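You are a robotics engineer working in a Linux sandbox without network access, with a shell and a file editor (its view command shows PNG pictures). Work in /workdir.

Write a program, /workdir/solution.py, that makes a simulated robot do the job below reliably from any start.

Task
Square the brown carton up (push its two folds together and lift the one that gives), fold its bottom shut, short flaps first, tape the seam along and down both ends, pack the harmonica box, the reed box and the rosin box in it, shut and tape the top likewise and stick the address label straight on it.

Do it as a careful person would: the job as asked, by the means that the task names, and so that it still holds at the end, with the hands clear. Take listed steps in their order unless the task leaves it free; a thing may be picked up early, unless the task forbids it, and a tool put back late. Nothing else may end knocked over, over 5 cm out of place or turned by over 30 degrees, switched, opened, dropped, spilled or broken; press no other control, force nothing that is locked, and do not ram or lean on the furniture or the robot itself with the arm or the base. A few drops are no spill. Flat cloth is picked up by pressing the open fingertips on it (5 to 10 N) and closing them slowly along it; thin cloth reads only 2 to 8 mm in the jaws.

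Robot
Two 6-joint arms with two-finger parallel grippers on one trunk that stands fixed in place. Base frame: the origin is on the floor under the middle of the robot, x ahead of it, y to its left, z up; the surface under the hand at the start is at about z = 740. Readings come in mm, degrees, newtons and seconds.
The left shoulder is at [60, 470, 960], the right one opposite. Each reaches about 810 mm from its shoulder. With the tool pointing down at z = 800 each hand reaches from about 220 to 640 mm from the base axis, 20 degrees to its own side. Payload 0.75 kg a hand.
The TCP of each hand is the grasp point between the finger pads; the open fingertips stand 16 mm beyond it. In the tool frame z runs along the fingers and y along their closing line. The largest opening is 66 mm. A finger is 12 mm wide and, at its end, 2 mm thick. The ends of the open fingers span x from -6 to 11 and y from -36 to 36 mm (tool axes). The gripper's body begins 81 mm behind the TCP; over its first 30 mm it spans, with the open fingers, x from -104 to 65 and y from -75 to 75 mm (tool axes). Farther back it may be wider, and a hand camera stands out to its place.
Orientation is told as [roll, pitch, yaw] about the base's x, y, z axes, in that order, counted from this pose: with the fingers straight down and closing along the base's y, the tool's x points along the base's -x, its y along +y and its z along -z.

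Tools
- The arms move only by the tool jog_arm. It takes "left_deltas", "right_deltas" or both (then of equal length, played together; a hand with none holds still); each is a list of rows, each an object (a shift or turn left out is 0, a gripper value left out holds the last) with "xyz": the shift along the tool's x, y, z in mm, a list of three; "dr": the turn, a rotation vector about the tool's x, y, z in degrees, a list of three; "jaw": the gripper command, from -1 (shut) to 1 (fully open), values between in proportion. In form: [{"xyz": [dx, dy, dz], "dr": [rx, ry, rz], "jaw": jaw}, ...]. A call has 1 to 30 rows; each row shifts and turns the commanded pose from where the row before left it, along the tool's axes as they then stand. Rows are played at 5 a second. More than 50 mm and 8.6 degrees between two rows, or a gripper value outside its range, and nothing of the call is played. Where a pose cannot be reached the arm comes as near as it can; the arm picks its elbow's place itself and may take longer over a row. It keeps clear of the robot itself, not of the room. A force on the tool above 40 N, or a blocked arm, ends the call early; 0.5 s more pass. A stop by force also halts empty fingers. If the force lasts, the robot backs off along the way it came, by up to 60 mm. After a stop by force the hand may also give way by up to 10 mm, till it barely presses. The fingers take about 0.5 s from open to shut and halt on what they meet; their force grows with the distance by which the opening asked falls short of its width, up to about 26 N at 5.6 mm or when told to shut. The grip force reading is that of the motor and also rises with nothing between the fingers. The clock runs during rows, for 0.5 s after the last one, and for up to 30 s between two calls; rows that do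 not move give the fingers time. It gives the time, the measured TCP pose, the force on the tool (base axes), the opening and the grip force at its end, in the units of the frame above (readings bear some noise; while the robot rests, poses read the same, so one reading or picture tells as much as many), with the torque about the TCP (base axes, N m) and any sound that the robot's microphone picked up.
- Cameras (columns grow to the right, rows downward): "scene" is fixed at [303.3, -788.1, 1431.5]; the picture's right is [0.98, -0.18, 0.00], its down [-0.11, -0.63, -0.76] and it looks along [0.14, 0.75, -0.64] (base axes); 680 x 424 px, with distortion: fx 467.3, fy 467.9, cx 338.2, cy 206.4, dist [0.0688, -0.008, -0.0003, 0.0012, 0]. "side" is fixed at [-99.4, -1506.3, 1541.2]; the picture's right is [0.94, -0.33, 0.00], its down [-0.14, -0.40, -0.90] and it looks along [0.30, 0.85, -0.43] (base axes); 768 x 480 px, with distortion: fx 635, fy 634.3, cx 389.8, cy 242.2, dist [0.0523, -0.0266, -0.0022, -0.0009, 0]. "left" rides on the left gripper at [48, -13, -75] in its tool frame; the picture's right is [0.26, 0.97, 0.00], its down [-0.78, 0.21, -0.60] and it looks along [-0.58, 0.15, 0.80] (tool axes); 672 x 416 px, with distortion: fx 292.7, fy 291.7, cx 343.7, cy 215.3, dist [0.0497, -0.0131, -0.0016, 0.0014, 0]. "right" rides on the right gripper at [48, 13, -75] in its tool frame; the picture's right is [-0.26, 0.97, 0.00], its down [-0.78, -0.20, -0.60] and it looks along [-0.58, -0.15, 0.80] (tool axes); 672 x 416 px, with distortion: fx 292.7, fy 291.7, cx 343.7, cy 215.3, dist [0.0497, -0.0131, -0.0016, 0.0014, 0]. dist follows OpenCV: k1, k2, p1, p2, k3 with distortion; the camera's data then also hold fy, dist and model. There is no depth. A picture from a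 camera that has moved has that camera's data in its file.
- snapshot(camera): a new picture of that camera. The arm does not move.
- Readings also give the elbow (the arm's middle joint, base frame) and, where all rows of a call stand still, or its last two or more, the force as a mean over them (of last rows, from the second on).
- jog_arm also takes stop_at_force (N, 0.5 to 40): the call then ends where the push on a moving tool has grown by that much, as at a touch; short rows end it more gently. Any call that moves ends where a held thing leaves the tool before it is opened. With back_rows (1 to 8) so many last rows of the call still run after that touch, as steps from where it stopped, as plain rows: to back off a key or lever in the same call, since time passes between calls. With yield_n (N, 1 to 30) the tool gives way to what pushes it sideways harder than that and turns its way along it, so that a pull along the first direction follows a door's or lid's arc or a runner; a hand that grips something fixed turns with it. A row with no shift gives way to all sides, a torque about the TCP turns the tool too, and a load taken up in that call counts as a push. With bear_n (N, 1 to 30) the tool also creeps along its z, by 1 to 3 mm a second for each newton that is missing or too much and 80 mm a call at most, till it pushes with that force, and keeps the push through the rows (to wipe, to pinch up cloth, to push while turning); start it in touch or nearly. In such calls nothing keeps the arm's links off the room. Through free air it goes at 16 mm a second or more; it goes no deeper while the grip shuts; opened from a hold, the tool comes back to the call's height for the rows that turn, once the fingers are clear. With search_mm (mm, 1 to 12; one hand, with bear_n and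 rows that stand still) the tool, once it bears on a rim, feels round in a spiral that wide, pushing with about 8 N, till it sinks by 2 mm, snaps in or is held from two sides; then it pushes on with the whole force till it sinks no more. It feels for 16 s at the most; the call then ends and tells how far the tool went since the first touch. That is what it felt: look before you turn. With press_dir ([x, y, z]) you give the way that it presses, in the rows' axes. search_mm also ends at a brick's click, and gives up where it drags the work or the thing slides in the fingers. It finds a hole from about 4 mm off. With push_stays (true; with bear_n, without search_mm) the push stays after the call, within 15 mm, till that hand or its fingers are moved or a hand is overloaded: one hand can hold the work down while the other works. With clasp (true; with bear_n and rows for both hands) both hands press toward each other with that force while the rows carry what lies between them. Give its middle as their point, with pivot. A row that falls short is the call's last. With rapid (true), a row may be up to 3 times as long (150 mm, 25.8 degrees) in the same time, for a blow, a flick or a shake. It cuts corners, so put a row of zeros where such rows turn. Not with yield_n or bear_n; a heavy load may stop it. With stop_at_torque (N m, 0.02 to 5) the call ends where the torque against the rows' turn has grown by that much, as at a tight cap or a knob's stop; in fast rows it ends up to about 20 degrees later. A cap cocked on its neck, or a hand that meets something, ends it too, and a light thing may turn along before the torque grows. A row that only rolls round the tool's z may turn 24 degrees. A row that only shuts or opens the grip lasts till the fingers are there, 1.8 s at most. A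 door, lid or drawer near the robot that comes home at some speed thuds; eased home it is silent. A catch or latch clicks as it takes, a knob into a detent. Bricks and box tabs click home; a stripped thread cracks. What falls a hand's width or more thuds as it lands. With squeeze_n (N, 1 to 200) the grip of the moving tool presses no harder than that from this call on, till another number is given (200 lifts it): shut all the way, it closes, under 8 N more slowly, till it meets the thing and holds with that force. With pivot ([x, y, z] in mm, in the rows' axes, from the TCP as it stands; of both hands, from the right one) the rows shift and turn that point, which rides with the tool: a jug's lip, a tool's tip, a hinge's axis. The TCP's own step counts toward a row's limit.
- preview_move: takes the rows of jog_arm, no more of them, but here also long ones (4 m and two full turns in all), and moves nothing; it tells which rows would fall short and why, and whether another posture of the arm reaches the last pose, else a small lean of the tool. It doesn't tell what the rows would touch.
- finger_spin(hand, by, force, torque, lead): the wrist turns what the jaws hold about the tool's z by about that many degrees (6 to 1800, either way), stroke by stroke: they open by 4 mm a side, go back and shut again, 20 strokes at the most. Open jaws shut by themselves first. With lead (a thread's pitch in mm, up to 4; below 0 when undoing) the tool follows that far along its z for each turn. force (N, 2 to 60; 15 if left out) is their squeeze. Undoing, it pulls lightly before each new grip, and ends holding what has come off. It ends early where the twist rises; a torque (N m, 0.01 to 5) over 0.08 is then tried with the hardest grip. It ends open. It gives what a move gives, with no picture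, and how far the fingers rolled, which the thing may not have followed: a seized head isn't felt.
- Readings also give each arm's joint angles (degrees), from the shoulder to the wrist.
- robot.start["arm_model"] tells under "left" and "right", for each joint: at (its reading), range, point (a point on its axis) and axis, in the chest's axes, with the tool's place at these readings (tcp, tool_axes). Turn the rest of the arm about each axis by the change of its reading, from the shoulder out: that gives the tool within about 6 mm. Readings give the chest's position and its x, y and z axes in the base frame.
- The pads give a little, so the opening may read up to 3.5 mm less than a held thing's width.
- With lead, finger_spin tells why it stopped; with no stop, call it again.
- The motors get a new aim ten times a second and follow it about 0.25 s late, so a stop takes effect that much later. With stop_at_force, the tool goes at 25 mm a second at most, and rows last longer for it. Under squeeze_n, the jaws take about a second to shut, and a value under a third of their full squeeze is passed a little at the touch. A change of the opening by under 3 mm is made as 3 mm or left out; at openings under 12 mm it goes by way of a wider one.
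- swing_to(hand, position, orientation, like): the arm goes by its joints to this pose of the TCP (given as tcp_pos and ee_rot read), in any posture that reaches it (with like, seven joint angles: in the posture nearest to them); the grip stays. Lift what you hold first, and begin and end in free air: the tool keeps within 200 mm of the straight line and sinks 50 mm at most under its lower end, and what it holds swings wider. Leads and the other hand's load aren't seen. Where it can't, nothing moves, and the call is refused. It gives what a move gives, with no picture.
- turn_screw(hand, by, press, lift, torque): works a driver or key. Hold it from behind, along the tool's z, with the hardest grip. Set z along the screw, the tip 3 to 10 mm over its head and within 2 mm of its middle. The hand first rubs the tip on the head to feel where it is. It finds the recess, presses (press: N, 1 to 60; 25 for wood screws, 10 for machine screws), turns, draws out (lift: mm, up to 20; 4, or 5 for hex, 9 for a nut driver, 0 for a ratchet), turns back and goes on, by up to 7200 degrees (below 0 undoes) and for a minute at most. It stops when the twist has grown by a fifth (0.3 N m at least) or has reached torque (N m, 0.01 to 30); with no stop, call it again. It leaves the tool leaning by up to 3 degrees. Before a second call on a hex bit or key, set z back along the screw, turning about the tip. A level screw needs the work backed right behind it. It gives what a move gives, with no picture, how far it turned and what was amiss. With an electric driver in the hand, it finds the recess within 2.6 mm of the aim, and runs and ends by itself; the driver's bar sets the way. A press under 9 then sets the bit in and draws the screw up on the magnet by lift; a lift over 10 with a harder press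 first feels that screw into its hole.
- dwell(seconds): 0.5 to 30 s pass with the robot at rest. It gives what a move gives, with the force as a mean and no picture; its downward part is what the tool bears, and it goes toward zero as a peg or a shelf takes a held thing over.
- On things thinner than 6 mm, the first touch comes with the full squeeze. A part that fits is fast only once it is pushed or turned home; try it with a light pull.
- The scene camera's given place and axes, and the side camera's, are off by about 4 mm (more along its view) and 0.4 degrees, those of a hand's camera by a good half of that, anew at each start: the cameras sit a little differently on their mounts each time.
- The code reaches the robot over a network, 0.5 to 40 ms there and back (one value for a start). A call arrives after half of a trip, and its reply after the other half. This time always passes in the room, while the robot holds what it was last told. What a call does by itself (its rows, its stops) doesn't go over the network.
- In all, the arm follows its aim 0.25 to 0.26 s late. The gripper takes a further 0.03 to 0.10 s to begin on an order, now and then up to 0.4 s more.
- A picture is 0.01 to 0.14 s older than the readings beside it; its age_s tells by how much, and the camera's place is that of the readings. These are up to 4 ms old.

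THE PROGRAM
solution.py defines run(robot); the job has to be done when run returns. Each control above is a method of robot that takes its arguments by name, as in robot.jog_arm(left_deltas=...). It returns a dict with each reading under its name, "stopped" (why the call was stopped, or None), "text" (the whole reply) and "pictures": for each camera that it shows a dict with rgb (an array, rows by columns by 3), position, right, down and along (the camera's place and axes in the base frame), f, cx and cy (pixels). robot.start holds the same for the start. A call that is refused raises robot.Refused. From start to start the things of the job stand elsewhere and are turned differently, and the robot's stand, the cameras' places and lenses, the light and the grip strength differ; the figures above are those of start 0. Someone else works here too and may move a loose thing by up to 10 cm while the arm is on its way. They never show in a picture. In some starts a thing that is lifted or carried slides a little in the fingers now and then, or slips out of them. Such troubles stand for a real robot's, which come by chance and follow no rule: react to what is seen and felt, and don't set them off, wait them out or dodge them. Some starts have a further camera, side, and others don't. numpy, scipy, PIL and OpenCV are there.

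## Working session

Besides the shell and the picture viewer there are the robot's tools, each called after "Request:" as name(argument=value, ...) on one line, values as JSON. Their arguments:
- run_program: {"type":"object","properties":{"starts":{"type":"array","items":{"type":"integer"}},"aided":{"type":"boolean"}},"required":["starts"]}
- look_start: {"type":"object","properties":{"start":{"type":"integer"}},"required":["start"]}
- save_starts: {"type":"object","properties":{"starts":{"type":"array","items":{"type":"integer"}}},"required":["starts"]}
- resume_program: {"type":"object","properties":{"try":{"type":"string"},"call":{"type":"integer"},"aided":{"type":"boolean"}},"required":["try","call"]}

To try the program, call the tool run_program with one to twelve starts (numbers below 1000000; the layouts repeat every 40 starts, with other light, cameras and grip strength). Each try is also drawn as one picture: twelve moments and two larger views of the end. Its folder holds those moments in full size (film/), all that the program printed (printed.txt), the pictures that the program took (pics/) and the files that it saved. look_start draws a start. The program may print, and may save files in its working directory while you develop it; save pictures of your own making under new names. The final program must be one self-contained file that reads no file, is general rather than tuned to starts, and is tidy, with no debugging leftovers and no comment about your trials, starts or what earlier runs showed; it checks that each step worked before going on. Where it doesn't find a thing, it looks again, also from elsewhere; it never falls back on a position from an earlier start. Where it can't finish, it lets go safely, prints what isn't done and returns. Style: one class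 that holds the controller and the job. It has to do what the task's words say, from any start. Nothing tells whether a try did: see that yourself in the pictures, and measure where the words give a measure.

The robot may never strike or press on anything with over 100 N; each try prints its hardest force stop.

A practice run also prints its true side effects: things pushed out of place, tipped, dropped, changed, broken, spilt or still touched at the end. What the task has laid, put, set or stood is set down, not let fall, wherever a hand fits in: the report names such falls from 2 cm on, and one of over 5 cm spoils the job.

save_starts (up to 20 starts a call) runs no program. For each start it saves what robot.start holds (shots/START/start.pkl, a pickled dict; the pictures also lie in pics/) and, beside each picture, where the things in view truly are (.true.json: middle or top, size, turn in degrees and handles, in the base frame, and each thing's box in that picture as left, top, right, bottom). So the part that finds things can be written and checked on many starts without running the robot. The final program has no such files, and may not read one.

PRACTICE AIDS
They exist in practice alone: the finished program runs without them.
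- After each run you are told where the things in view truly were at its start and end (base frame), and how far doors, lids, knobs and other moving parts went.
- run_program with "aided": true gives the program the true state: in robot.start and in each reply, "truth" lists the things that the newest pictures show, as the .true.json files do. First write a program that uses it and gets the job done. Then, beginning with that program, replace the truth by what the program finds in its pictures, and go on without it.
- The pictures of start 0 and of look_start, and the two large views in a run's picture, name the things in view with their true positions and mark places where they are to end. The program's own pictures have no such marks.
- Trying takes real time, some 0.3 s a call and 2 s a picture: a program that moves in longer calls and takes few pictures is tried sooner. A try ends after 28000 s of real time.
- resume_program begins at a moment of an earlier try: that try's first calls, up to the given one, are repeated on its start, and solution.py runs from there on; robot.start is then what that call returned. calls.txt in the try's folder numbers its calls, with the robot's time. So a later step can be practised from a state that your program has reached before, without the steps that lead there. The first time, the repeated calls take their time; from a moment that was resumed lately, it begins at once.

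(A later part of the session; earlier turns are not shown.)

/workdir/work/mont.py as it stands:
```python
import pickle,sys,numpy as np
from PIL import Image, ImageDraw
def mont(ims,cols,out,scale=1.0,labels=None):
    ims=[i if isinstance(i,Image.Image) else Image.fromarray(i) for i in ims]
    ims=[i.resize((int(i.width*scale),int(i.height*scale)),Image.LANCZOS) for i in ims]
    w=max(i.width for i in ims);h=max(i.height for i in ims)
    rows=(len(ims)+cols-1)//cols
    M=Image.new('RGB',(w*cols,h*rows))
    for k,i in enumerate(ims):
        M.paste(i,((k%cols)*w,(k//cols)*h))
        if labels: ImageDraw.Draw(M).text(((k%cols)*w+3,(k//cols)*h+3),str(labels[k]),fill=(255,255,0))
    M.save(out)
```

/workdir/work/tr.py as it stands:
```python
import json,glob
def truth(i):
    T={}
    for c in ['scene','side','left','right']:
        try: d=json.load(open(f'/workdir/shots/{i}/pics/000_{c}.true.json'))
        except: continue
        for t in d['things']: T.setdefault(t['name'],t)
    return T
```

View /workdir/work/m2.png

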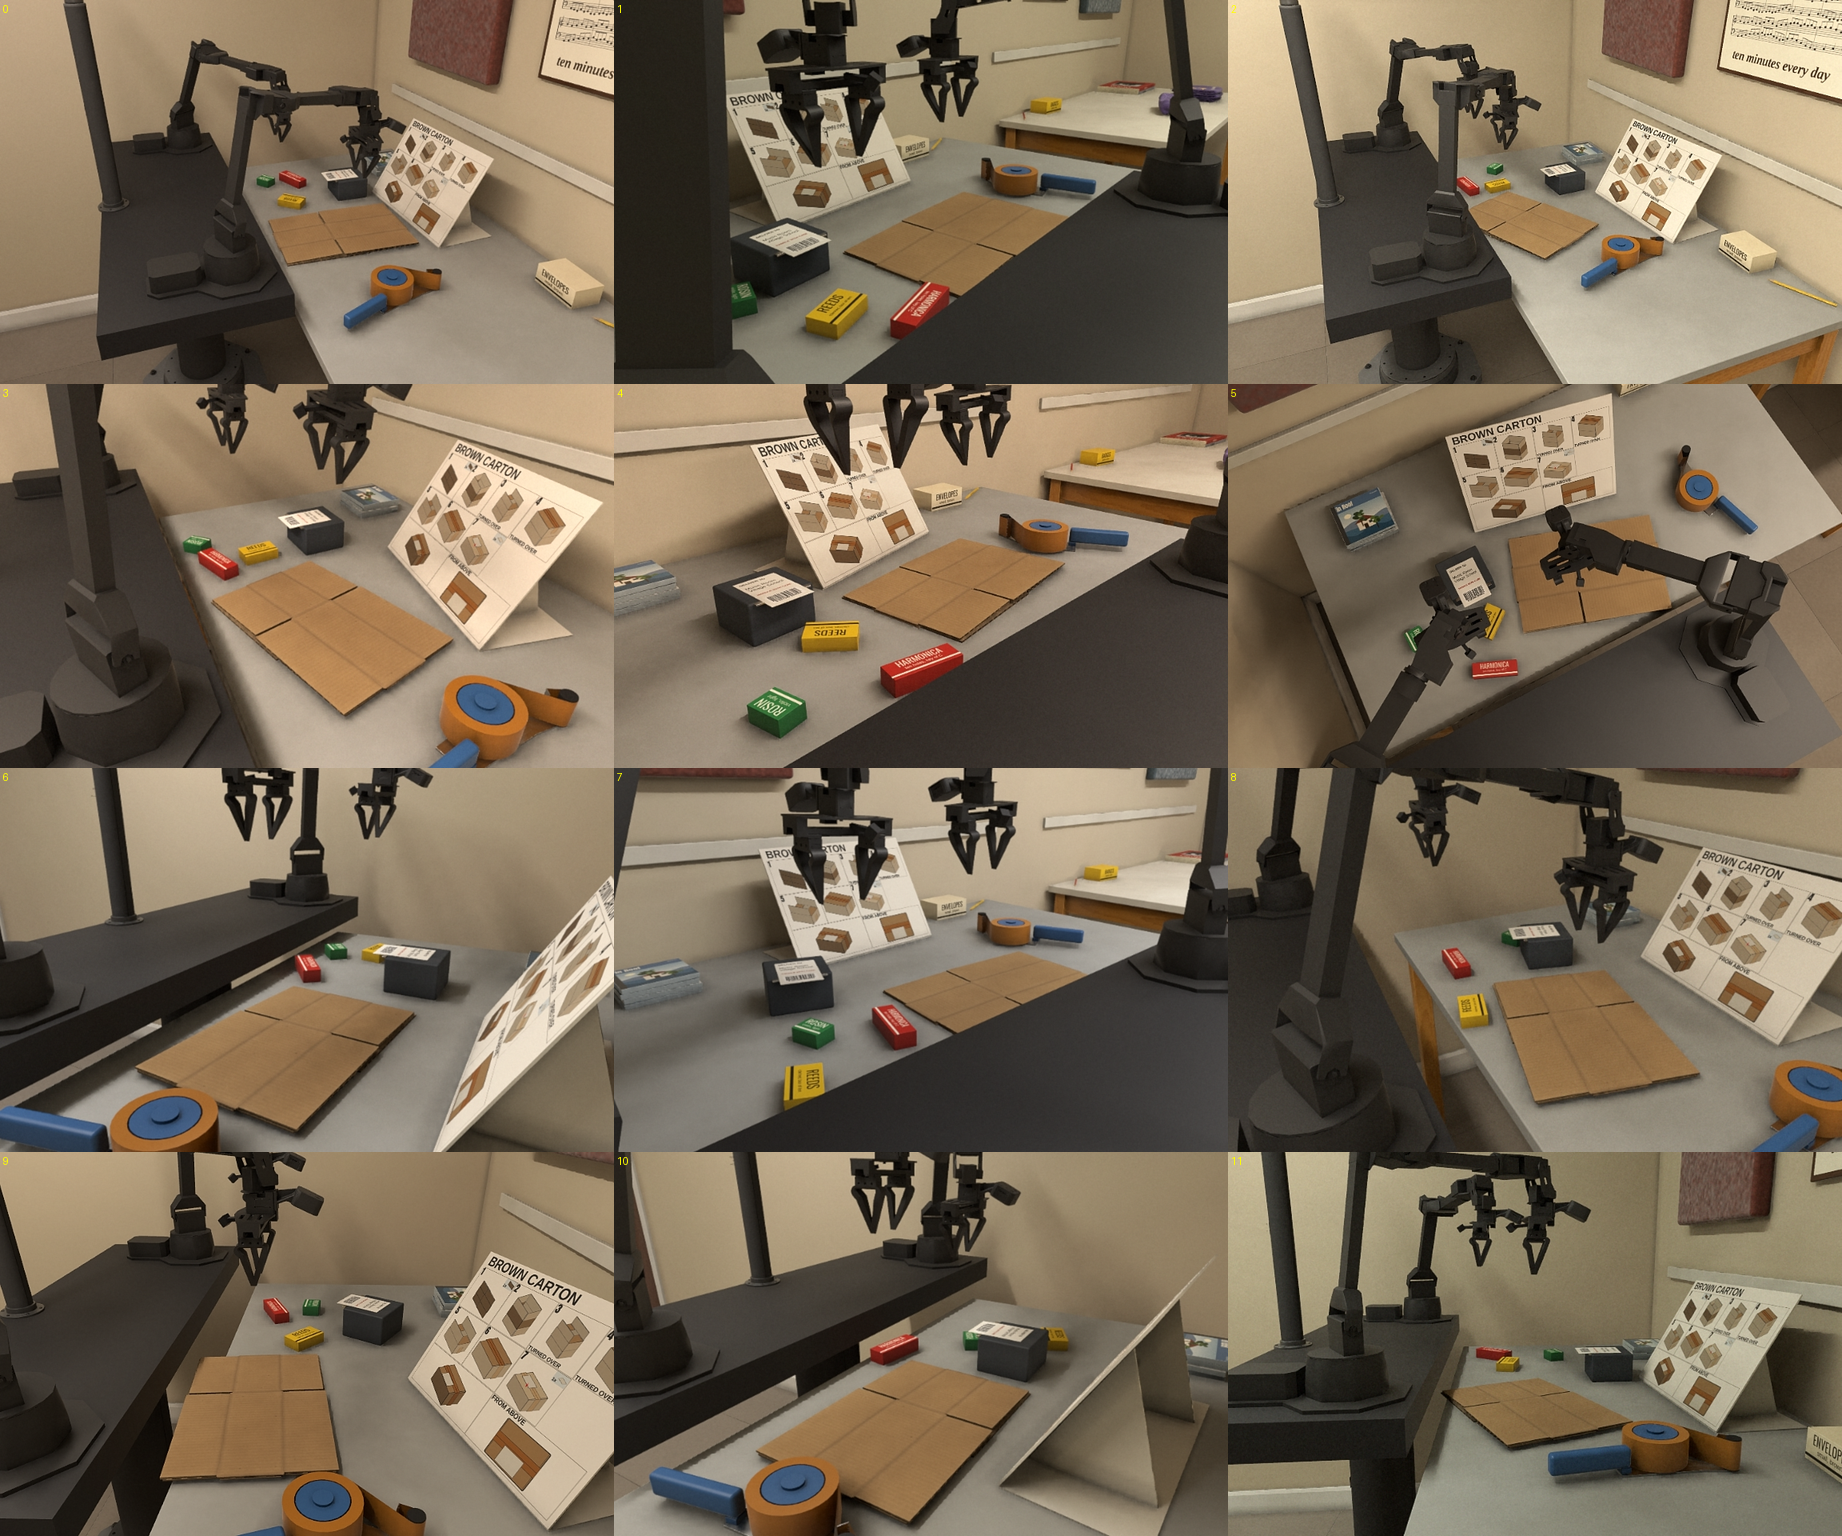

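```bash
cd /workdir; python3 -c "
import sys;sys.path.insert(0,'work')
from tr import *
A={}
for i in [1,27,12,15,18,28,33,35,38]:
    T=truth(i)
    if i in (1,):
        for k in sorted(T): 
            t=dict(T[k]);t.pop('box',None);print(t)
    for k in T:
        if k not in truth(1) and k not in A: A[k]=1; t=dict(T[k]);t.pop('box',None);print(i,t)
print()
for i in range(40):
    T=truth(i)
    for k in ['blue tape gun','carton leaflet']:
        if k in T: t=dict(T[k]);t.pop('box',None);print(i,t)
"
```

```text
{'name': 'address label', 'centre': [520.0, 70.0, 815.0], 'size': [76.0, 114.0, 0.0], 'yaw': -90.0, 'tilt': 0, 'foot_top_z': [814.0, 816.0]}
{'name': 'blue tape gun', 'centre': [414.0, -586.0, 769.0], 'size': [307.0, 125.0, 58.0], 'yaw': 10.0, 'tilt': 0, 'foot_top_z': [740.0, 798.0], 'handles': [[325.0, -619.0, 769.0]]}
{'name': 'brown carton', 'centre': [390.0, -165.0, 742.0], 'size': [240.0, 101.0, 4.0], 'yaw': -90.0, 'tilt': 0, 'foot_top_z': [740.0, 743.0]}
{'name': 'brown carton back bottom flap', 'centre': [296.0, -335.0, 752.0], 'handles': [[261.0, -374.0, 752.0]], 'moves': 'turns', 'axis': [0.0, -1.0, 0.0], 'pivot': [339.0, -335.0, 752.0], 'now': 0.0, 'shut_open': [90.0, 0.0]}
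{'name': 'brown carton back top flap', 'centre': [484.0, -335.0, 752.0], 'handles': [[519.0, -335.0, 752.0]], 'moves': 'turns', 'axis': [0.0, 1.0, 0.0], 'pivot': [441.0, -335.0, 752.0], 'now': 0.0, 'shut_open': [90.0, 0.0]}
{'name': 'brown carton back wall', 'centre': [390.0, -335.0, 752.0], 'moves': 'turns', 'axis': [-1.0, 0.0, 0.0], 'pivot': [390.0, -455.0, 750.0], 'now': 178.0, 'shut_open': [90.0, 0.0]}
{'name': 'brown carton front bottom flap', 'centre': [296.0, -165.0, 742.0], 'handles': [[261.0, -126.0, 742.0]], 'moves': 'turns', 'axis': [0.0, 1.0, 0.0], 'pivot': [339.0, -165.0, 742.0], 'now': 0.0, 'shut_open': [90.0, 0.0]}
{'name': 'brown carton front top flap', 'centre': [484.0, -165.0, 742.0], 'handles': [[519.0, -165.0, 742.0]], 'moves': 'turns', 'axis': [0.0, -1.0, 0.0], 'pivot': [441.0, -165.0, 742.0], 'now': 0.0, 'shut_open': [90.0, 0.0]}
{'name': 'brown carton inside', 'top': [345.0, -165.0, 828.0], 'size': [228.0, 158.0], 'yaw': -90.0}
{'name': 'brown carton left bottom flap', 'centre': [300.0, -130.0, 749.0], 'handles': [[265.0, -157.0, 750.0]], 'moves': 'turns', 'axis': [0.0, -1.0, 0.03], 'pivot': [343.0, -130.0, 749.0], 'now': 0.0, 'shut_open': [90.0, 0.0]}
{'name': 'brown carton left top flap', 'centre': [480.0, -130.0, 749.0], 'handles': [[515.0, -130.0, 749.0]], 'moves': 'turns', 'axis': [0.0, 1.0, -0.03], 'pivot': [437.0, -130.0, 749.0], 'now': 0.0, 'shut_open': [90.0, 0.0]}
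{'name': 'brown carton left wall', 'centre': [390.0, -130.0, 749.0], 'moves': 'turns', 'axis': [-1.0, 0.0, 0.0], 'pivot': [390.0, -215.0, 750.0], 'now': 2.0, 'shut_open': [90.0, 0.0]}
{'name': 'harmonica box', 'centre': [274.0, 33.0, 755.0], 'size': [115.0, 40.0, 30.0], 'yaw': 102.0, 'tilt': 0, 'foot_top_z': [740.0, 770.0]}
{'name': 'label feeder', 'centre': [546.0, 70.0, 777.0], 'size': [120.0, 118.0, 75.0], 'yaw': -90.0, 'tilt': 0, 'foot_top_z': [740.0, 815.0]}
{'name': 'reed box', 'centre': [369.0, 109.0, 753.0], 'size': [85.0, 52.0, 26.0], 'yaw': -75.0, 'tilt': 0, 'foot_top_z': [740.0, 766.0]}
{'name': 'rosin box', 'centre': [513.0, 178.0, 754.0], 'size': [55.0, 45.0, 28.0], 'yaw': 156.0, 'tilt': 0, 'foot_top_z': [740.0, 768.0]}
27 {'name': 'brown carton right wall', 'centre': [390.0, -370.0, 745.0], 'moves': 'turns', 'axis': [-1.0, 0.0, 0.0], 'pivot': [390.0, -285.0, 743.0], 'now': 2.0, 'shut_open': [90.0, 0.0]}
27 {'name': 'brown carton right top flap', 'centre': [480.0, -370.0, 745.0], 'handles': [[515.0, -370.0, 745.0]], 'moves': 'turns', 'axis': [0.0, -1.0, 0.03], 'pivot': [437.0, -370.0, 745.0], 'now': -0.0, 'shut_open': [90.0, 0.0]}
27 {'name': 'brown carton right bottom flap', 'centre': [300.0, -370.0, 745.0], 'handles': [[265.0, -343.0, 744.0]], 'moves': 'turns', 'axis': [0.0, 1.0, -0.03], 'pivot': [343.0, -370.0, 745.0], 'now': -0.0, 'shut_open': [90.0, 0.0]}

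1 {'name': 'blue tape gun', 'centre': [414.0, -586.0, 769.0], 'size': [307.0, 125.0, 58.0], 'yaw': 10.0, 'tilt': 0, 'foot_top_z': [740.0, 798.0], 'handles': [[325.0, -619.0, 769.0]]}
5 {'name': 'carton leaflet', 'centre': [700.0, -280.0, 873.0], 'size': [420.0, 193.0, 265.0], 'yaw': -101.0, 'tilt': 0, 'foot_top_z': [740.0, 1005.0]}
21 {'name': 'blue tape gun', 'centre': [419.0, -596.0, 769.0], 'size': [307.0, 125.0, 58.0], 'yaw': 8.0, 'tilt': 0, 'foot_top_z': [740.0, 798.0], 'handles': [[329.0, -625.0, 769.0]]}
```

Request:
look_start(start=1)

```text
clock: 0.0
left_tcp_pos: [329.2, 128.0, 1008.3]
left_ee_rot: [0.9, 0.7, -0.2]
left_force: [0.1, 0.0, -0.3]
left_moment: [0.01, -0.02, 0.02]
left_finger_gap: 65.9
left_grasp_force: 0.0
left_joint angles: [51.8, 16.1, 0.0, 78.4, 0.1, 86.7, 51.5]
left_elbow: [147.0, 359.9, 1231.9]
right_tcp_pos: [432.3, -257.1, 990.3]
right_ee_rot: [-0.6, 1.0, 0.2]
right_force: [-0.5, 0.6, -0.1]
right_moment: [0.03, -0.01, 0.05]
right_finger_gap: 65.9
right_grasp_force: 0.0
right_joint angles: [29.8, 15.2, 0.0, 83.2, 0.0, 82.9, 29.5]
right_elbow: [177.7, -402.0, 1234.0]
chest position: [-0.1, 0.0, 960.2]
chest axes: [[1.0, 0.0, 0.0], [0.0, 1.0, 0.0], [0.0, 0.0, 1.0]]
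pictures: runs/003_start1/pics/000_scene.png, runs/003_start1/pics/000_right.png, runs/003_start1/pics/000_left.png, runs/003_start1/pics/000_side.png
```

View /workdir/runs/003_start1/pics/000_scene.png

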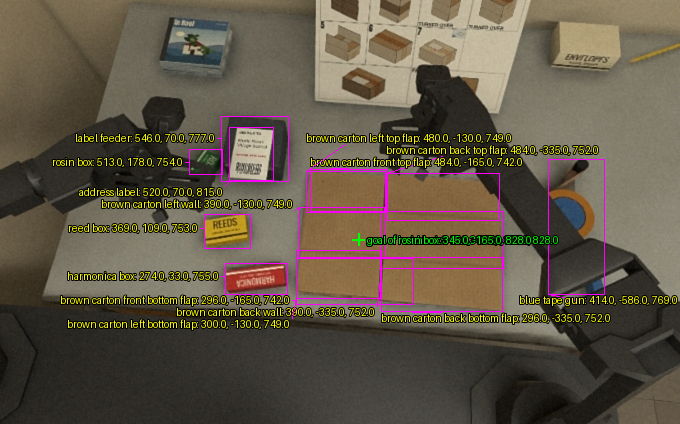

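```bash
cd /workdir; python3 -c "
import sys;sys.path.insert(0,'work')
from mont import *
S=[pickle.load(open(f'shots/{i}/start.pkl','rb')) for i in range(40)]
def cr(i,c,b,s): 
    im=Image.fromarray(S[i]['pictures'][c]['rgb']).crop(b);return im.resize((im.width*s,im.height*s),Image.LANCZOS)
mont([cr(2,'scene',(380,290,580,424),4),cr(3,'scene',(70,70,270,204),4),cr(4,'scene',(320,290,520,424),4),cr(1,'side',(440,170,640,304),4),cr(4,'side',(460,130,660,264),4),cr(11,'side',(380,300,580,434),4)],2,'work/c1.png')
"
```

```text
(no output)
```

View /workdir/work/c1.png

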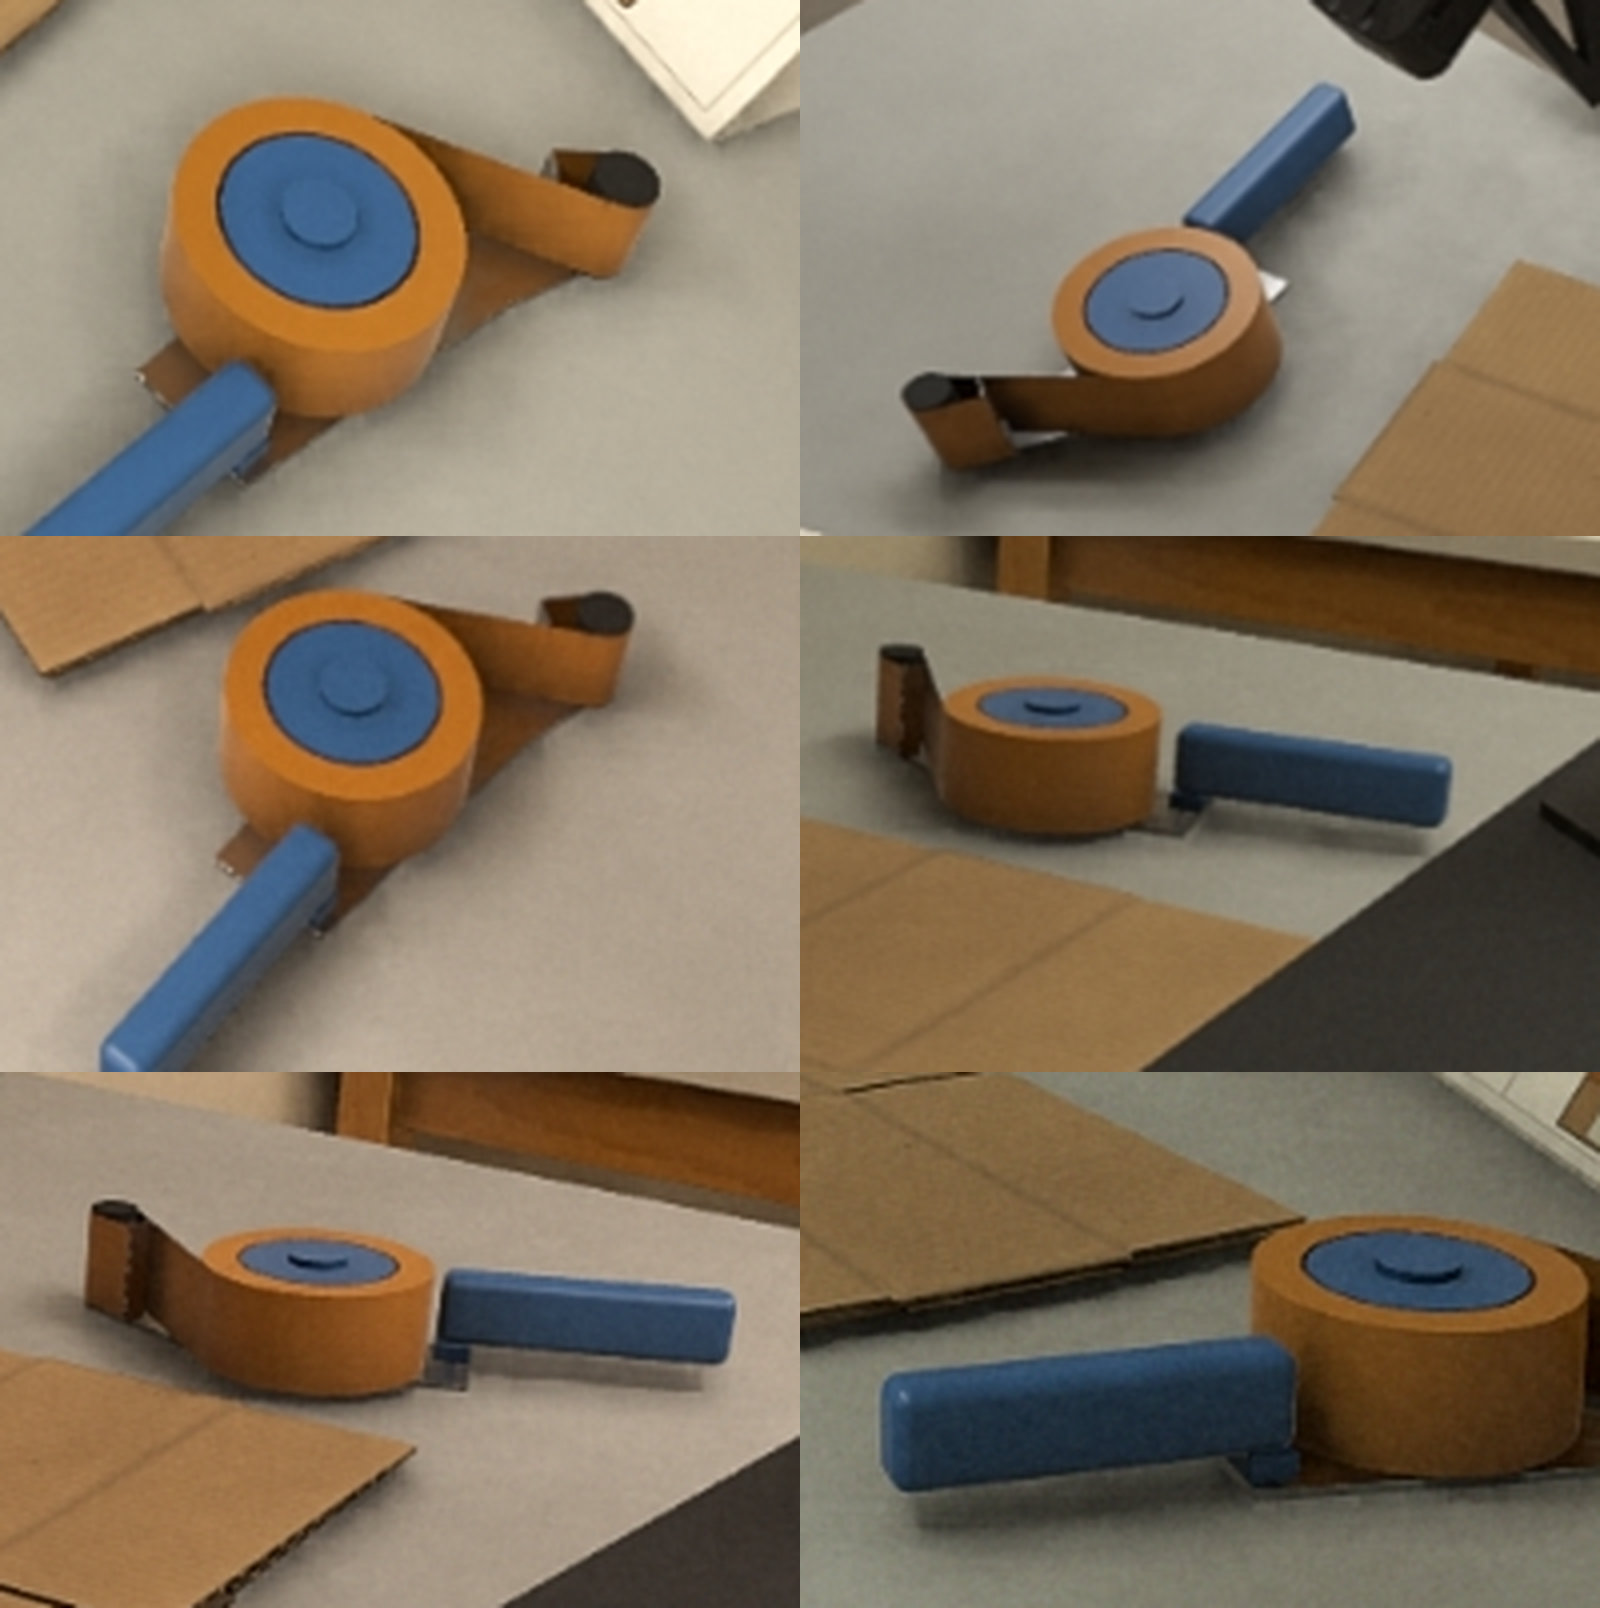

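```bash
cd /workdir
cat > solution.py <<'E'
import time,os
def run(robot):
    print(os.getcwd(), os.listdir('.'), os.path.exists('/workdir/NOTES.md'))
    print([m for m in dir(robot) if not m.startswith('_')])
    def j(**k):
        t=time.time(); r=robot.jog_arm(**k); print('real',round(time.time()-t,2), r['clock'], r['right_tcp_pos'], r['right_ee_rot'], r['right_force'], list(r['pictures']), r['stopped']); return r
    r=j(right_deltas=[{'xyz':[0,0,0]}]); print(r['text']); print(list(r.keys()))
    for i in range(3): j(right_deltas=[{'xyz':[0,0,0]}])
    j(right_deltas=[{'xyz':[0,0,20]}]*5)
    for i in range(2): j(right_deltas=[{'xyz':[0,0,0]}])
    j(right_deltas=[{'xyz':[0,0,-20]}]*5)
    for i in range(6): j(right_deltas=[{'xyz':[0,2,0]}])
    for i in range(6): j(right_deltas=[{'xyz':[0,-2,0]}])
    print(robot.preview_move(right_deltas=[{'xyz':[0,0,100]}]))
    print(robot.preview_move(right_deltas=[{'xyz':[-600,0,100]}]))
    t=time.time(); r=robot.snapshot(camera='right'); print(time.time()-t, r['text'], list(r.keys()))
    print(r.get('truth'))
    r=j(right_deltas=[{'xyz':[0,0,20]}]*10)
    r=j(right_deltas=[{'xyz':[0,0,5]}]*10,stop_at_force=5); print(r['text'])
    for i in range(2): j(right_deltas=[{'xyz':[0,0,0]}])
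    j(right_deltas=[{'xyz':[0,0,-20]}]*5)
E
```

```text
(no output)
```

Request:
run_program(starts=[1], aided=true)

```text
start 1: the program ran to its end; ended at 24 s after 28 calls; force stops 0; side effects: none; picture: runs/004_start1/film.png
truly, at the start (base frame, mm): brown carton middle [390.0, -165.0, 742.0], turned -90.0 degrees; harmonica box middle [274.0, 33.0, 755.0], turned 102.0 degrees; brown carton inside top [345.0, -165.0, 828.0], turned -90.0 degrees; reed box middle [369.0, 109.0, 753.0], turned -75.0 degrees; rosin box middle [513.0, 178.0, 754.0], turned 156.0 degrees; address label middle [520.0, 70.0, 815.0], turned -90.0 degrees; brown carton back wall middle [390.0, -335.0, 752.0], turned to 178.0 degrees (shut 90.0, open 0.0); brown carton back top flap middle [484.0, -335.0, 752.0], turned to 0.0 degrees (shut 90.0, open 0.0); brown carton front top flap middle [484.0, -165.0, 742.0], turned to 0.0 degrees (shut 90.0, open 0.0); brown carton left wall middle [390.0, -130.0, 749.0], turned to 2.0 degrees (shut 90.0, open 0.0); brown carton left top flap middle [480.0, -130.0, 749.0], turned to 0.0 degrees (shut 90.0, open 0.0); brown carton back bottom flap middle [296.0, -335.0, 752.0], turned to 0.0 degrees (shut 90.0, open 0.0); brown carton front bottom flap middle [296.0, -165.0, 742.0], turned to 0.0 degrees (shut 90.0, open 0.0); brown carton left bottom flap middle [300.0, -130.0, 749.0], turned to 0.0 degrees (shut 90.0, open 0.0); label feeder middle [546.0, 70.0, 777.0], turned -90.0 degrees; blue tape gun middle [414.0, -586.0, 769.0], turned 10.0 degrees
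truly, at the end (base frame, mm): brown carton middle [390.0, -165.0, 742.0], turned -90.0 degrees; harmonica box middle [274.0, 33.0, 755.0], turned 102.0 degrees; brown carton inside top [345.0, -165.0, 828.0], turned -90.0 degrees; reed box middle [369.0, 109.0, 753.0], turned -75.0 degrees; rosin box middle [513.0, 178.0, 754.0], turned 156.0 degrees; address label middle [520.0, 70.0, 815.0], turned -90.0 degrees; brown carton back wall middle [390.0, -335.0, 752.0], turned to 178.0 degrees (shut 90.0, open 0.0); brown carton back top flap middle [484.0, -335.0, 752.0], turned to 0.0 degrees (shut 90.0, open 0.0); brown carton front top flap middle [484.0, -165.0, 742.0], turned to 0.0 degrees (shut 90.0, open 0.0); brown carton left wall middle [390.0, -130.0, 749.0], turned to 2.0 degrees (shut 90.0, open 0.0); brown carton left top flap middle [480.0, -130.0, 749.0], turned to 0.0 degrees (shut 90.0, open 0.0); brown carton back bottom flap middle [296.0, -335.0, 752.0], turned to 0.0 degrees (shut 90.0, open 0.0); brown carton front bottom flap middle [296.0, -165.0, 742.0], turned to 0.0 degrees (shut 90.0, open 0.0); brown carton left bottom flap middle [300.0, -130.0, 749.0], turned to 0.0 degrees (shut 90.0, open 0.0); label feeder middle [546.0, 70.0, 777.0], turned -90.0 degrees; blue tape gun middle [414.0, -586.0, 769.0], turned 10.0 degrees
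truly, parts that move: brown carton back wall turns from 90 (shut) to 0 (open) degrees: 178 at the start, 178 to 178 on the way, 178 at the end; brown carton back top flap turns from 90 (shut) to 0 (open) degrees: 0 at the start, 0 to 0 on the way, 0 at the end; brown carton front top flap turns from 90 (shut) to 0 (open) degrees: 0 at the start, 0 to 0 on the way, 0 at the end; brown carton left wall turns from 90 (shut) to 0 (open) degrees: 2 at the start, 2 to 2 on the way, 2 at the end; brown carton left top flap turns from 90 (shut) to 0 (open) degrees: 0 at the start, 0 to 0 on the way, 0 at the end; brown carton back bottom flap turns from 90 (shut) to 0 (open) degrees: 0 at the start, 0 to 0 on the way, 0 at the end; brown carton front bottom flap turns from 90 (shut) to 0 (open) degrees: 0 at the start, 0 to 0 on the way, 0 at the end; brown carton left bottom flap turns from 90 (shut) to 0 (open) degrees: 0 at the start, 0 to 0 on the way, 0 at the end
 'shut_open': [90.0, 0.0]}, {'name': 'brown carton back bottom flap', 'centre': [296.0, -335.0, 752.0], 'handles': [[261.0, -374.0, 752.0]], 'moves': 'turns', 'axis': [0.0, -1.0, 0.0], 'pivot': [339.0, -335.0, 752.0], 'now': 0.0, 'shut_open': [90.0, 0.0]}, {'name': 'brown carton front bottom flap', 'centre': [296.0, -165.0, 742.0], 'handles': [[261.0, -126.0, 742.0]], 'moves': 'turns', 'axis': [0.0, 1.0, 0.0], 'pivot': [339.0, -165.0, 742.0], 'now': 0.0, 'shut_open': [90.0, 0.0]}, {'name': 'brown carton left bottom flap', 'centre': [300.0, -130.0, 749.0], 'handles': [[265.0, -157.0, 750.0]], 'moves': 'turns', 'axis': [0.0, -1.0, 0.03], 'pivot': [343.0, -130.0, 749.0], 'now': 0.0, 'shut_open': [90.0, 0.0]}, {'name': 'label feeder', 'centre': [546.0, 70.0, 777.0], 'size': [120.0, 118.0, 75.0], 'yaw': -90.0, 'tilt':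 0, 'foot_top_z': [740.0, 815.0]}, {'name': 'blue tape gun', 'centre': [414.0, -586.0, 769.0], 'size': [307.0, 125.0, 58.0], 'yaw': 10.0, 'tilt': 0, 'foot_top_z': [740.0, 798.0], 'handles': [[325.0, -619.0, 769.0]]}]
real 1.45 19.3 [430.6, -256.9, 797.0] [-0.3, 0.5, 0.3] [0.3, -0.2, 2.5] [] None
real 1.54 21.3 [431.5, -256.4, 769.8] [-0.3, 0.4, 0.3] [-0.3, -0.5, 1.5] [] stopped in row 7 (right hand): the force on the tool changed by as much as was asked; the commanded pose now lies on the row's line, as far along as the tool got
clock: 21.3
left_tcp_pos: [329.1, 128.2, 1008.7]
left_ee_rot: [1.0, 0.9, -0.2]
left_force: [-1.4, 1.5, 0.9]
left_moment: [-0.01, -0.06, 0.03]
left_finger_gap: 65.9
left_grasp_force: 0.0
left_joint angles: [51.7, 16.2, 0.0, 78.3, 0.1, 86.9, 51.5]
left_elbow: [147.0, 359.9, 1231.9]
right_tcp_pos: [431.5, -256.4, 769.8]
right_ee_rot: [-0.3, 0.4, 0.3]
right_force: [-0.3, -0.5, 1.5]
right_moment: [-0.1, -0.1, 0.04]
right_finger_gap: 65.7
right_grasp_force: 0.2
right_joint angles: [29.9, 33.3, 0.0, 100.7, 0.0, 46.5, 29.6]
right_elbow: [246.1, -362.9, 1178.0]
right joints allow a turn about the tool's z of: [140.0, -200.0]
chest position: [-0.1, 0.1, 960.2]
chest axes: [[1.0, 0.0, 0.0001], [0.0, 1.0, -0.0001], [-0.0001, 0.0001, 1.0]]
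stopped in row 7 (right hand): the force on the tool changed by as much as was asked; the commanded pose now lies on the row's line, as far along as the tool got
real 1.0 22.1 [431.5, -256.4, 769.8] [-0.3, 0.4, 0.3] [-0.6, -0.7, 0.3] [] None
real 0.71 22.8 [431.5, -256.3, 769.9] [-0.3, 0.5, 0.3] [-0.3, -0.4, 0.3] [] None
real 1.07 24.4 [429.1, -257.9, 861.0] [-0.9, 1.5, 0.2] [-0.1, 0.8, -4.8] [] None
```

```bash
cd /workdir; ls runs/004_start1 runs/004_start1/*/; cut -c1-400 runs/004_start1/printed.txt | grep -v '^left_' | head -70; head -c 600 runs/004_start1/calls.txt
```

```text
runs/004_start1:
calls.txt
film
film.png
pics
printed.txt
solution.py

runs/004_start1/film/:
00_0s.png
01_0s.png
02_5s.png
03_5s.png
04_11s.png
05_11s.png
06_16s.png
07_16s.png
08_21s.png
09_21s.png
10_24s.png
11_24s.png

runs/004_start1/pics/:
000_left.json
000_left.png
000_right.json
000_right.png
000_scene.json
000_scene.png
000_side.json
000_side.png
026_right.json
026_right.png
/workdir/runs/004_start1 ['.link', 'solution.py', 'printed.txt', 'pics'] True
['Refused', 'start']
real 0.47 0.8 [431.4, -257.5, 990.4] [-0.7, 1.2, 0.2] [-4.5, -2.0, -2.1] [] None
clock: 0.8
right_tcp_pos: [431.4, -257.5, 990.4]
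right_ee_rot: [-0.7, 1.2, 0.2]
right_force: [-4.5, -2.0, -2.1]
right_mean force: [-2.63, -1.34, -1.39]
right_moment: [0.02, -0.07, -0.01]
right_finger_gap: 65.9
right_grasp_force: 0.0
right_joint angles: [29.8, 15.2, 0.0, 83.2, 0.0, 83.1, 29.5]
right_elbow: [177.7, -402.0, 1234.0]
right joints allow a turn about the tool's z of: [140.0, -200.0]
chest position: [-0.1, 0.0, 960.2]
chest axes: [[1.0, 0.0, 0.0], [0.0, 1.0, 0.0], [0.0, 0.0, 1.0]]
['stopped', 'text', 'clock', 'left_tcp_pos', 'left_ee_rot', 'left_force', 'left_mean force', 'left_moment', 'left_finger_gap', 'left_grasp_force', 'left_joint angles', 'left_elbow', 'right_tcp_pos', 'right_ee_rot', 'right_force', 'right_mean force', 'right_moment', 'right_finger_gap', 'right_grasp_force', 'right_joint angles', 'right_elbow', "right joints allow a turn about the tool's z of", 'ches
real 0.45 1.5 [431.4, -257.5, 990.4] [-0.7, 1.2, 0.2] [-2.8, -1.8, -2.1] [] None
real 0.46 2.3 [431.5, -257.5, 990.5] [-0.7, 1.2, 0.2] [-3.8, -1.6, -0.7] [] None
real 0.44 3.0 [431.5, -257.4, 990.5] [-0.7, 1.2, 0.2] [-3.1, -1.9, -1.0] [] None
real 0.93 4.6 [431.8, -256.9, 895.6] [-0.4, 0.7, 0.3] [1.0, 0.8, 2.3] [] None
real 0.44 5.3 [431.9, -256.8, 895.2] [-0.4, 0.6, 0.3] [0.3, 1.3, 3.2] [] None
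real 0.78 6.1 [431.8, -256.9, 895.1] [-0.4, 0.6, 0.3] [1.2, 1.1, 2.0] [] None
real 0.89 7.6 [431.3, -257.8, 980.8] [-1.3, 2.2, 0.2] [-0.3, 0.0, -3.3] [] None
real 0.46 8.4 [432.0, -257.0, 983.2] [-1.2, 2.1, 0.2] [-1.4, -1.3, -3.5] [] None
real 0.45 9.1 [432.4, -256.5, 984.5] [-1.1, 1.9, 0.2] [-0.2, -2.5, -3.3] [] None
real 0.46 9.8 [432.9, -254.0, 986.5] [-1.0, 1.6, 0.2] [-2.4, -2.7, -3.9] [] None
real 0.47 10.6 [432.2, -252.0, 987.1] [-0.9, 1.5, 0.2] [-3.3, -3.6, -2.4] [] None
real 0.8 11.3 [431.6, -249.9, 988.8] [-0.9, 1.4, 0.3] [-4.2, -3.4, -2.4] [] None
real 0.46 12.1 [431.9, -247.9, 991.4] [-0.7, 1.2, 0.3] [-6.5, -4.5, -1.6] [] None
real 0.47 12.8 [431.9, -247.8, 991.4] [-0.7, 1.2, 0.3] [-2.3, -1.2, -0.2] [] None
real 0.46 13.6 [431.9, -247.8, 991.3] [-0.7, 1.2, 0.3] [0.2, 0.7, 0.3] [] None
real 0.48 14.3 [432.1, -247.7, 991.3] [-0.7, 1.1, 0.3] [3.5, 3.1, 2.3] [] None
real 0.46 15.1 [432.0, -249.6, 989.3] [-0.8, 1.3, 0.3] [4.8, 3.8, 1.7] [] None
real 0.47 15.8 [432.7, -251.7, 988.4] [-0.8, 1.4, 0.2] [5.5, 4.5, 0.8] [] None
real 0.76 16.6 [432.3, -253.7, 985.7] [-1.0, 1.7, 0.2] [7.4, 4.6, 0.9] [] None
{'stopped': None, 'text': 'every row is in reach', 'every row is in reach': '', 'truth': [{'name': 'brown carton', 'centre': [390.0, -165.0, 742.0], 'size': [240.0, 101.0, 4.0], 'yaw': -90.0, 'tilt': 0, 'foot_top_z': [740.0, 743.0]}, {'name': 'harmonica box', 'centre': [274.0, 33.0, 755.0], 'size': [115.0, 40.0, 30.0], 'yaw': 102.0, 'tilt': 0, 'foot_top_z': [740.0, 770.0]}, {'name': 'brown carton 
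{'stopped': None, 'text': 'right hand would fall short: row 1 (row 1: the arm is stretched; short by 453.0 mm and 0.0 degrees; no clear posture reaches the last pose from here)', 'right hand would fall short': 'row 1 (row 1: the arm is stretched; short by 453.0 mm and 0.0 degrees; no clear posture reaches the last pose from here)', 'truth': [{'name': 'brown carton', 'centre': [390.0, -165.0, 742.0
0.48961949348449707 taken ['stopped', 'text', 'taken', 'truth', 'pictures']
[{'name': 'brown carton', 'centre': [390.0, -165.0, 742.0], 'size': [240.0, 101.0, 4.0], 'yaw': -90.0, 'tilt': 0, 'foot_top_z': [740.0, 743.0]}, {'name': 'harmonica box', 'centre': [274.0, 33.0, 755.0], 'size': [115.0, 40.0, 30.0], 'yaw': 102.0, 'tilt': 0, 'foot_top_z': [740.0, 770.0]}, {'name': 'brown carton inside', 'top': [345.0, -165.0, 828.0], 'size': [228.0, 158.0], 'yaw': -90.0}, {'name': '
real 1.45 19.3 [430.6, -256.9, 797.0] [-0.3, 0.5, 0.3] [0.3, -0.2, 2.5] [] None
real 1.54 21.3 [431.5, -256.4, 769.8] [-0.3, 0.4, 0.3] [-0.3, -0.5, 1.5] [] stopped in row 7 (right hand): the force on the tool changed by as much as was asked; the commanded pose now lies on the row's line, as far along as the tool got
clock: 21.3
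right_tcp_pos: [431.5, -256.4, 769.8]
right_ee_rot: [-0.3, 0.4, 0.3]
right_force: [-0.3, -0.5, 1.5]
right_moment: [-0.1, -0.1, 0.04]
right_finger_gap: 65.7
right_grasp_force: 0.2
right_joint angles: [29.9, 33.3, 0.0, 100.7, 0.0, 46.5, 29.6]
right_elbow: [246.1, -362.9, 1178.0]
right joints allow a turn about the tool's z of: [140.0, -200.0]
chest position: [-0.1, 0.1, 960.2]
chest axes: [[1.0, 0.0, 0.0001], [0.0, 1.0, -0.0001], [-0.0001, 0.0001, 1.0]]
stopped in row 7 (right hand): the force on the tool changed by as much as was asked; the commanded pose now lies on the row's line, as far along as the tool got
real 1.0 22.1 [431.5, -256.4, 769.8] [-0.3, 0.4, 0.3] [-0.6, -0.7, 0.3] [] None
real 0.71 22.8 [431.5, -256.3, 769.9] [-0.3, 0.5, 0.3] [-0.3, -0.4, 0.3] [] None
real 1.07 24.4 [429.1, -257.9, 861.0] [-0.9, 1.5, 0.2] [-0.1, 0.8, -4.8] [] None
1 0.8 s jog_arm
2 1.5 s jog_arm
3 2.3 s jog_arm
4 3.0 s jog_arm
5 4.6 s jog_arm
6 5.3 s jog_arm
7 6.1 s jog_arm
8 7.6 s jog_arm
9 8.4 s jog_arm
10 9.1 s jog_arm
11 9.8 s jog_arm
12 10.6 s jog_arm
13 11.3 s jog_arm
14 12.1 s jog_arm
15 12.8 s jog_arm
16 13.6 s jog_arm
17 14.3 s jog_arm
18 15.1 s jog_arm
19 15.8 s jog_arm
20 16.6 s jog_arm
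21 16.6 s preview_move
22 16.7 s preview_move
23 16.7 s snapshot
24 19.3 s jog_arm
25 21.3 s jog_arm
26 22.1 s jog_arm
27 22.8 s jog_arm
28 24.4 s jog_arm
```

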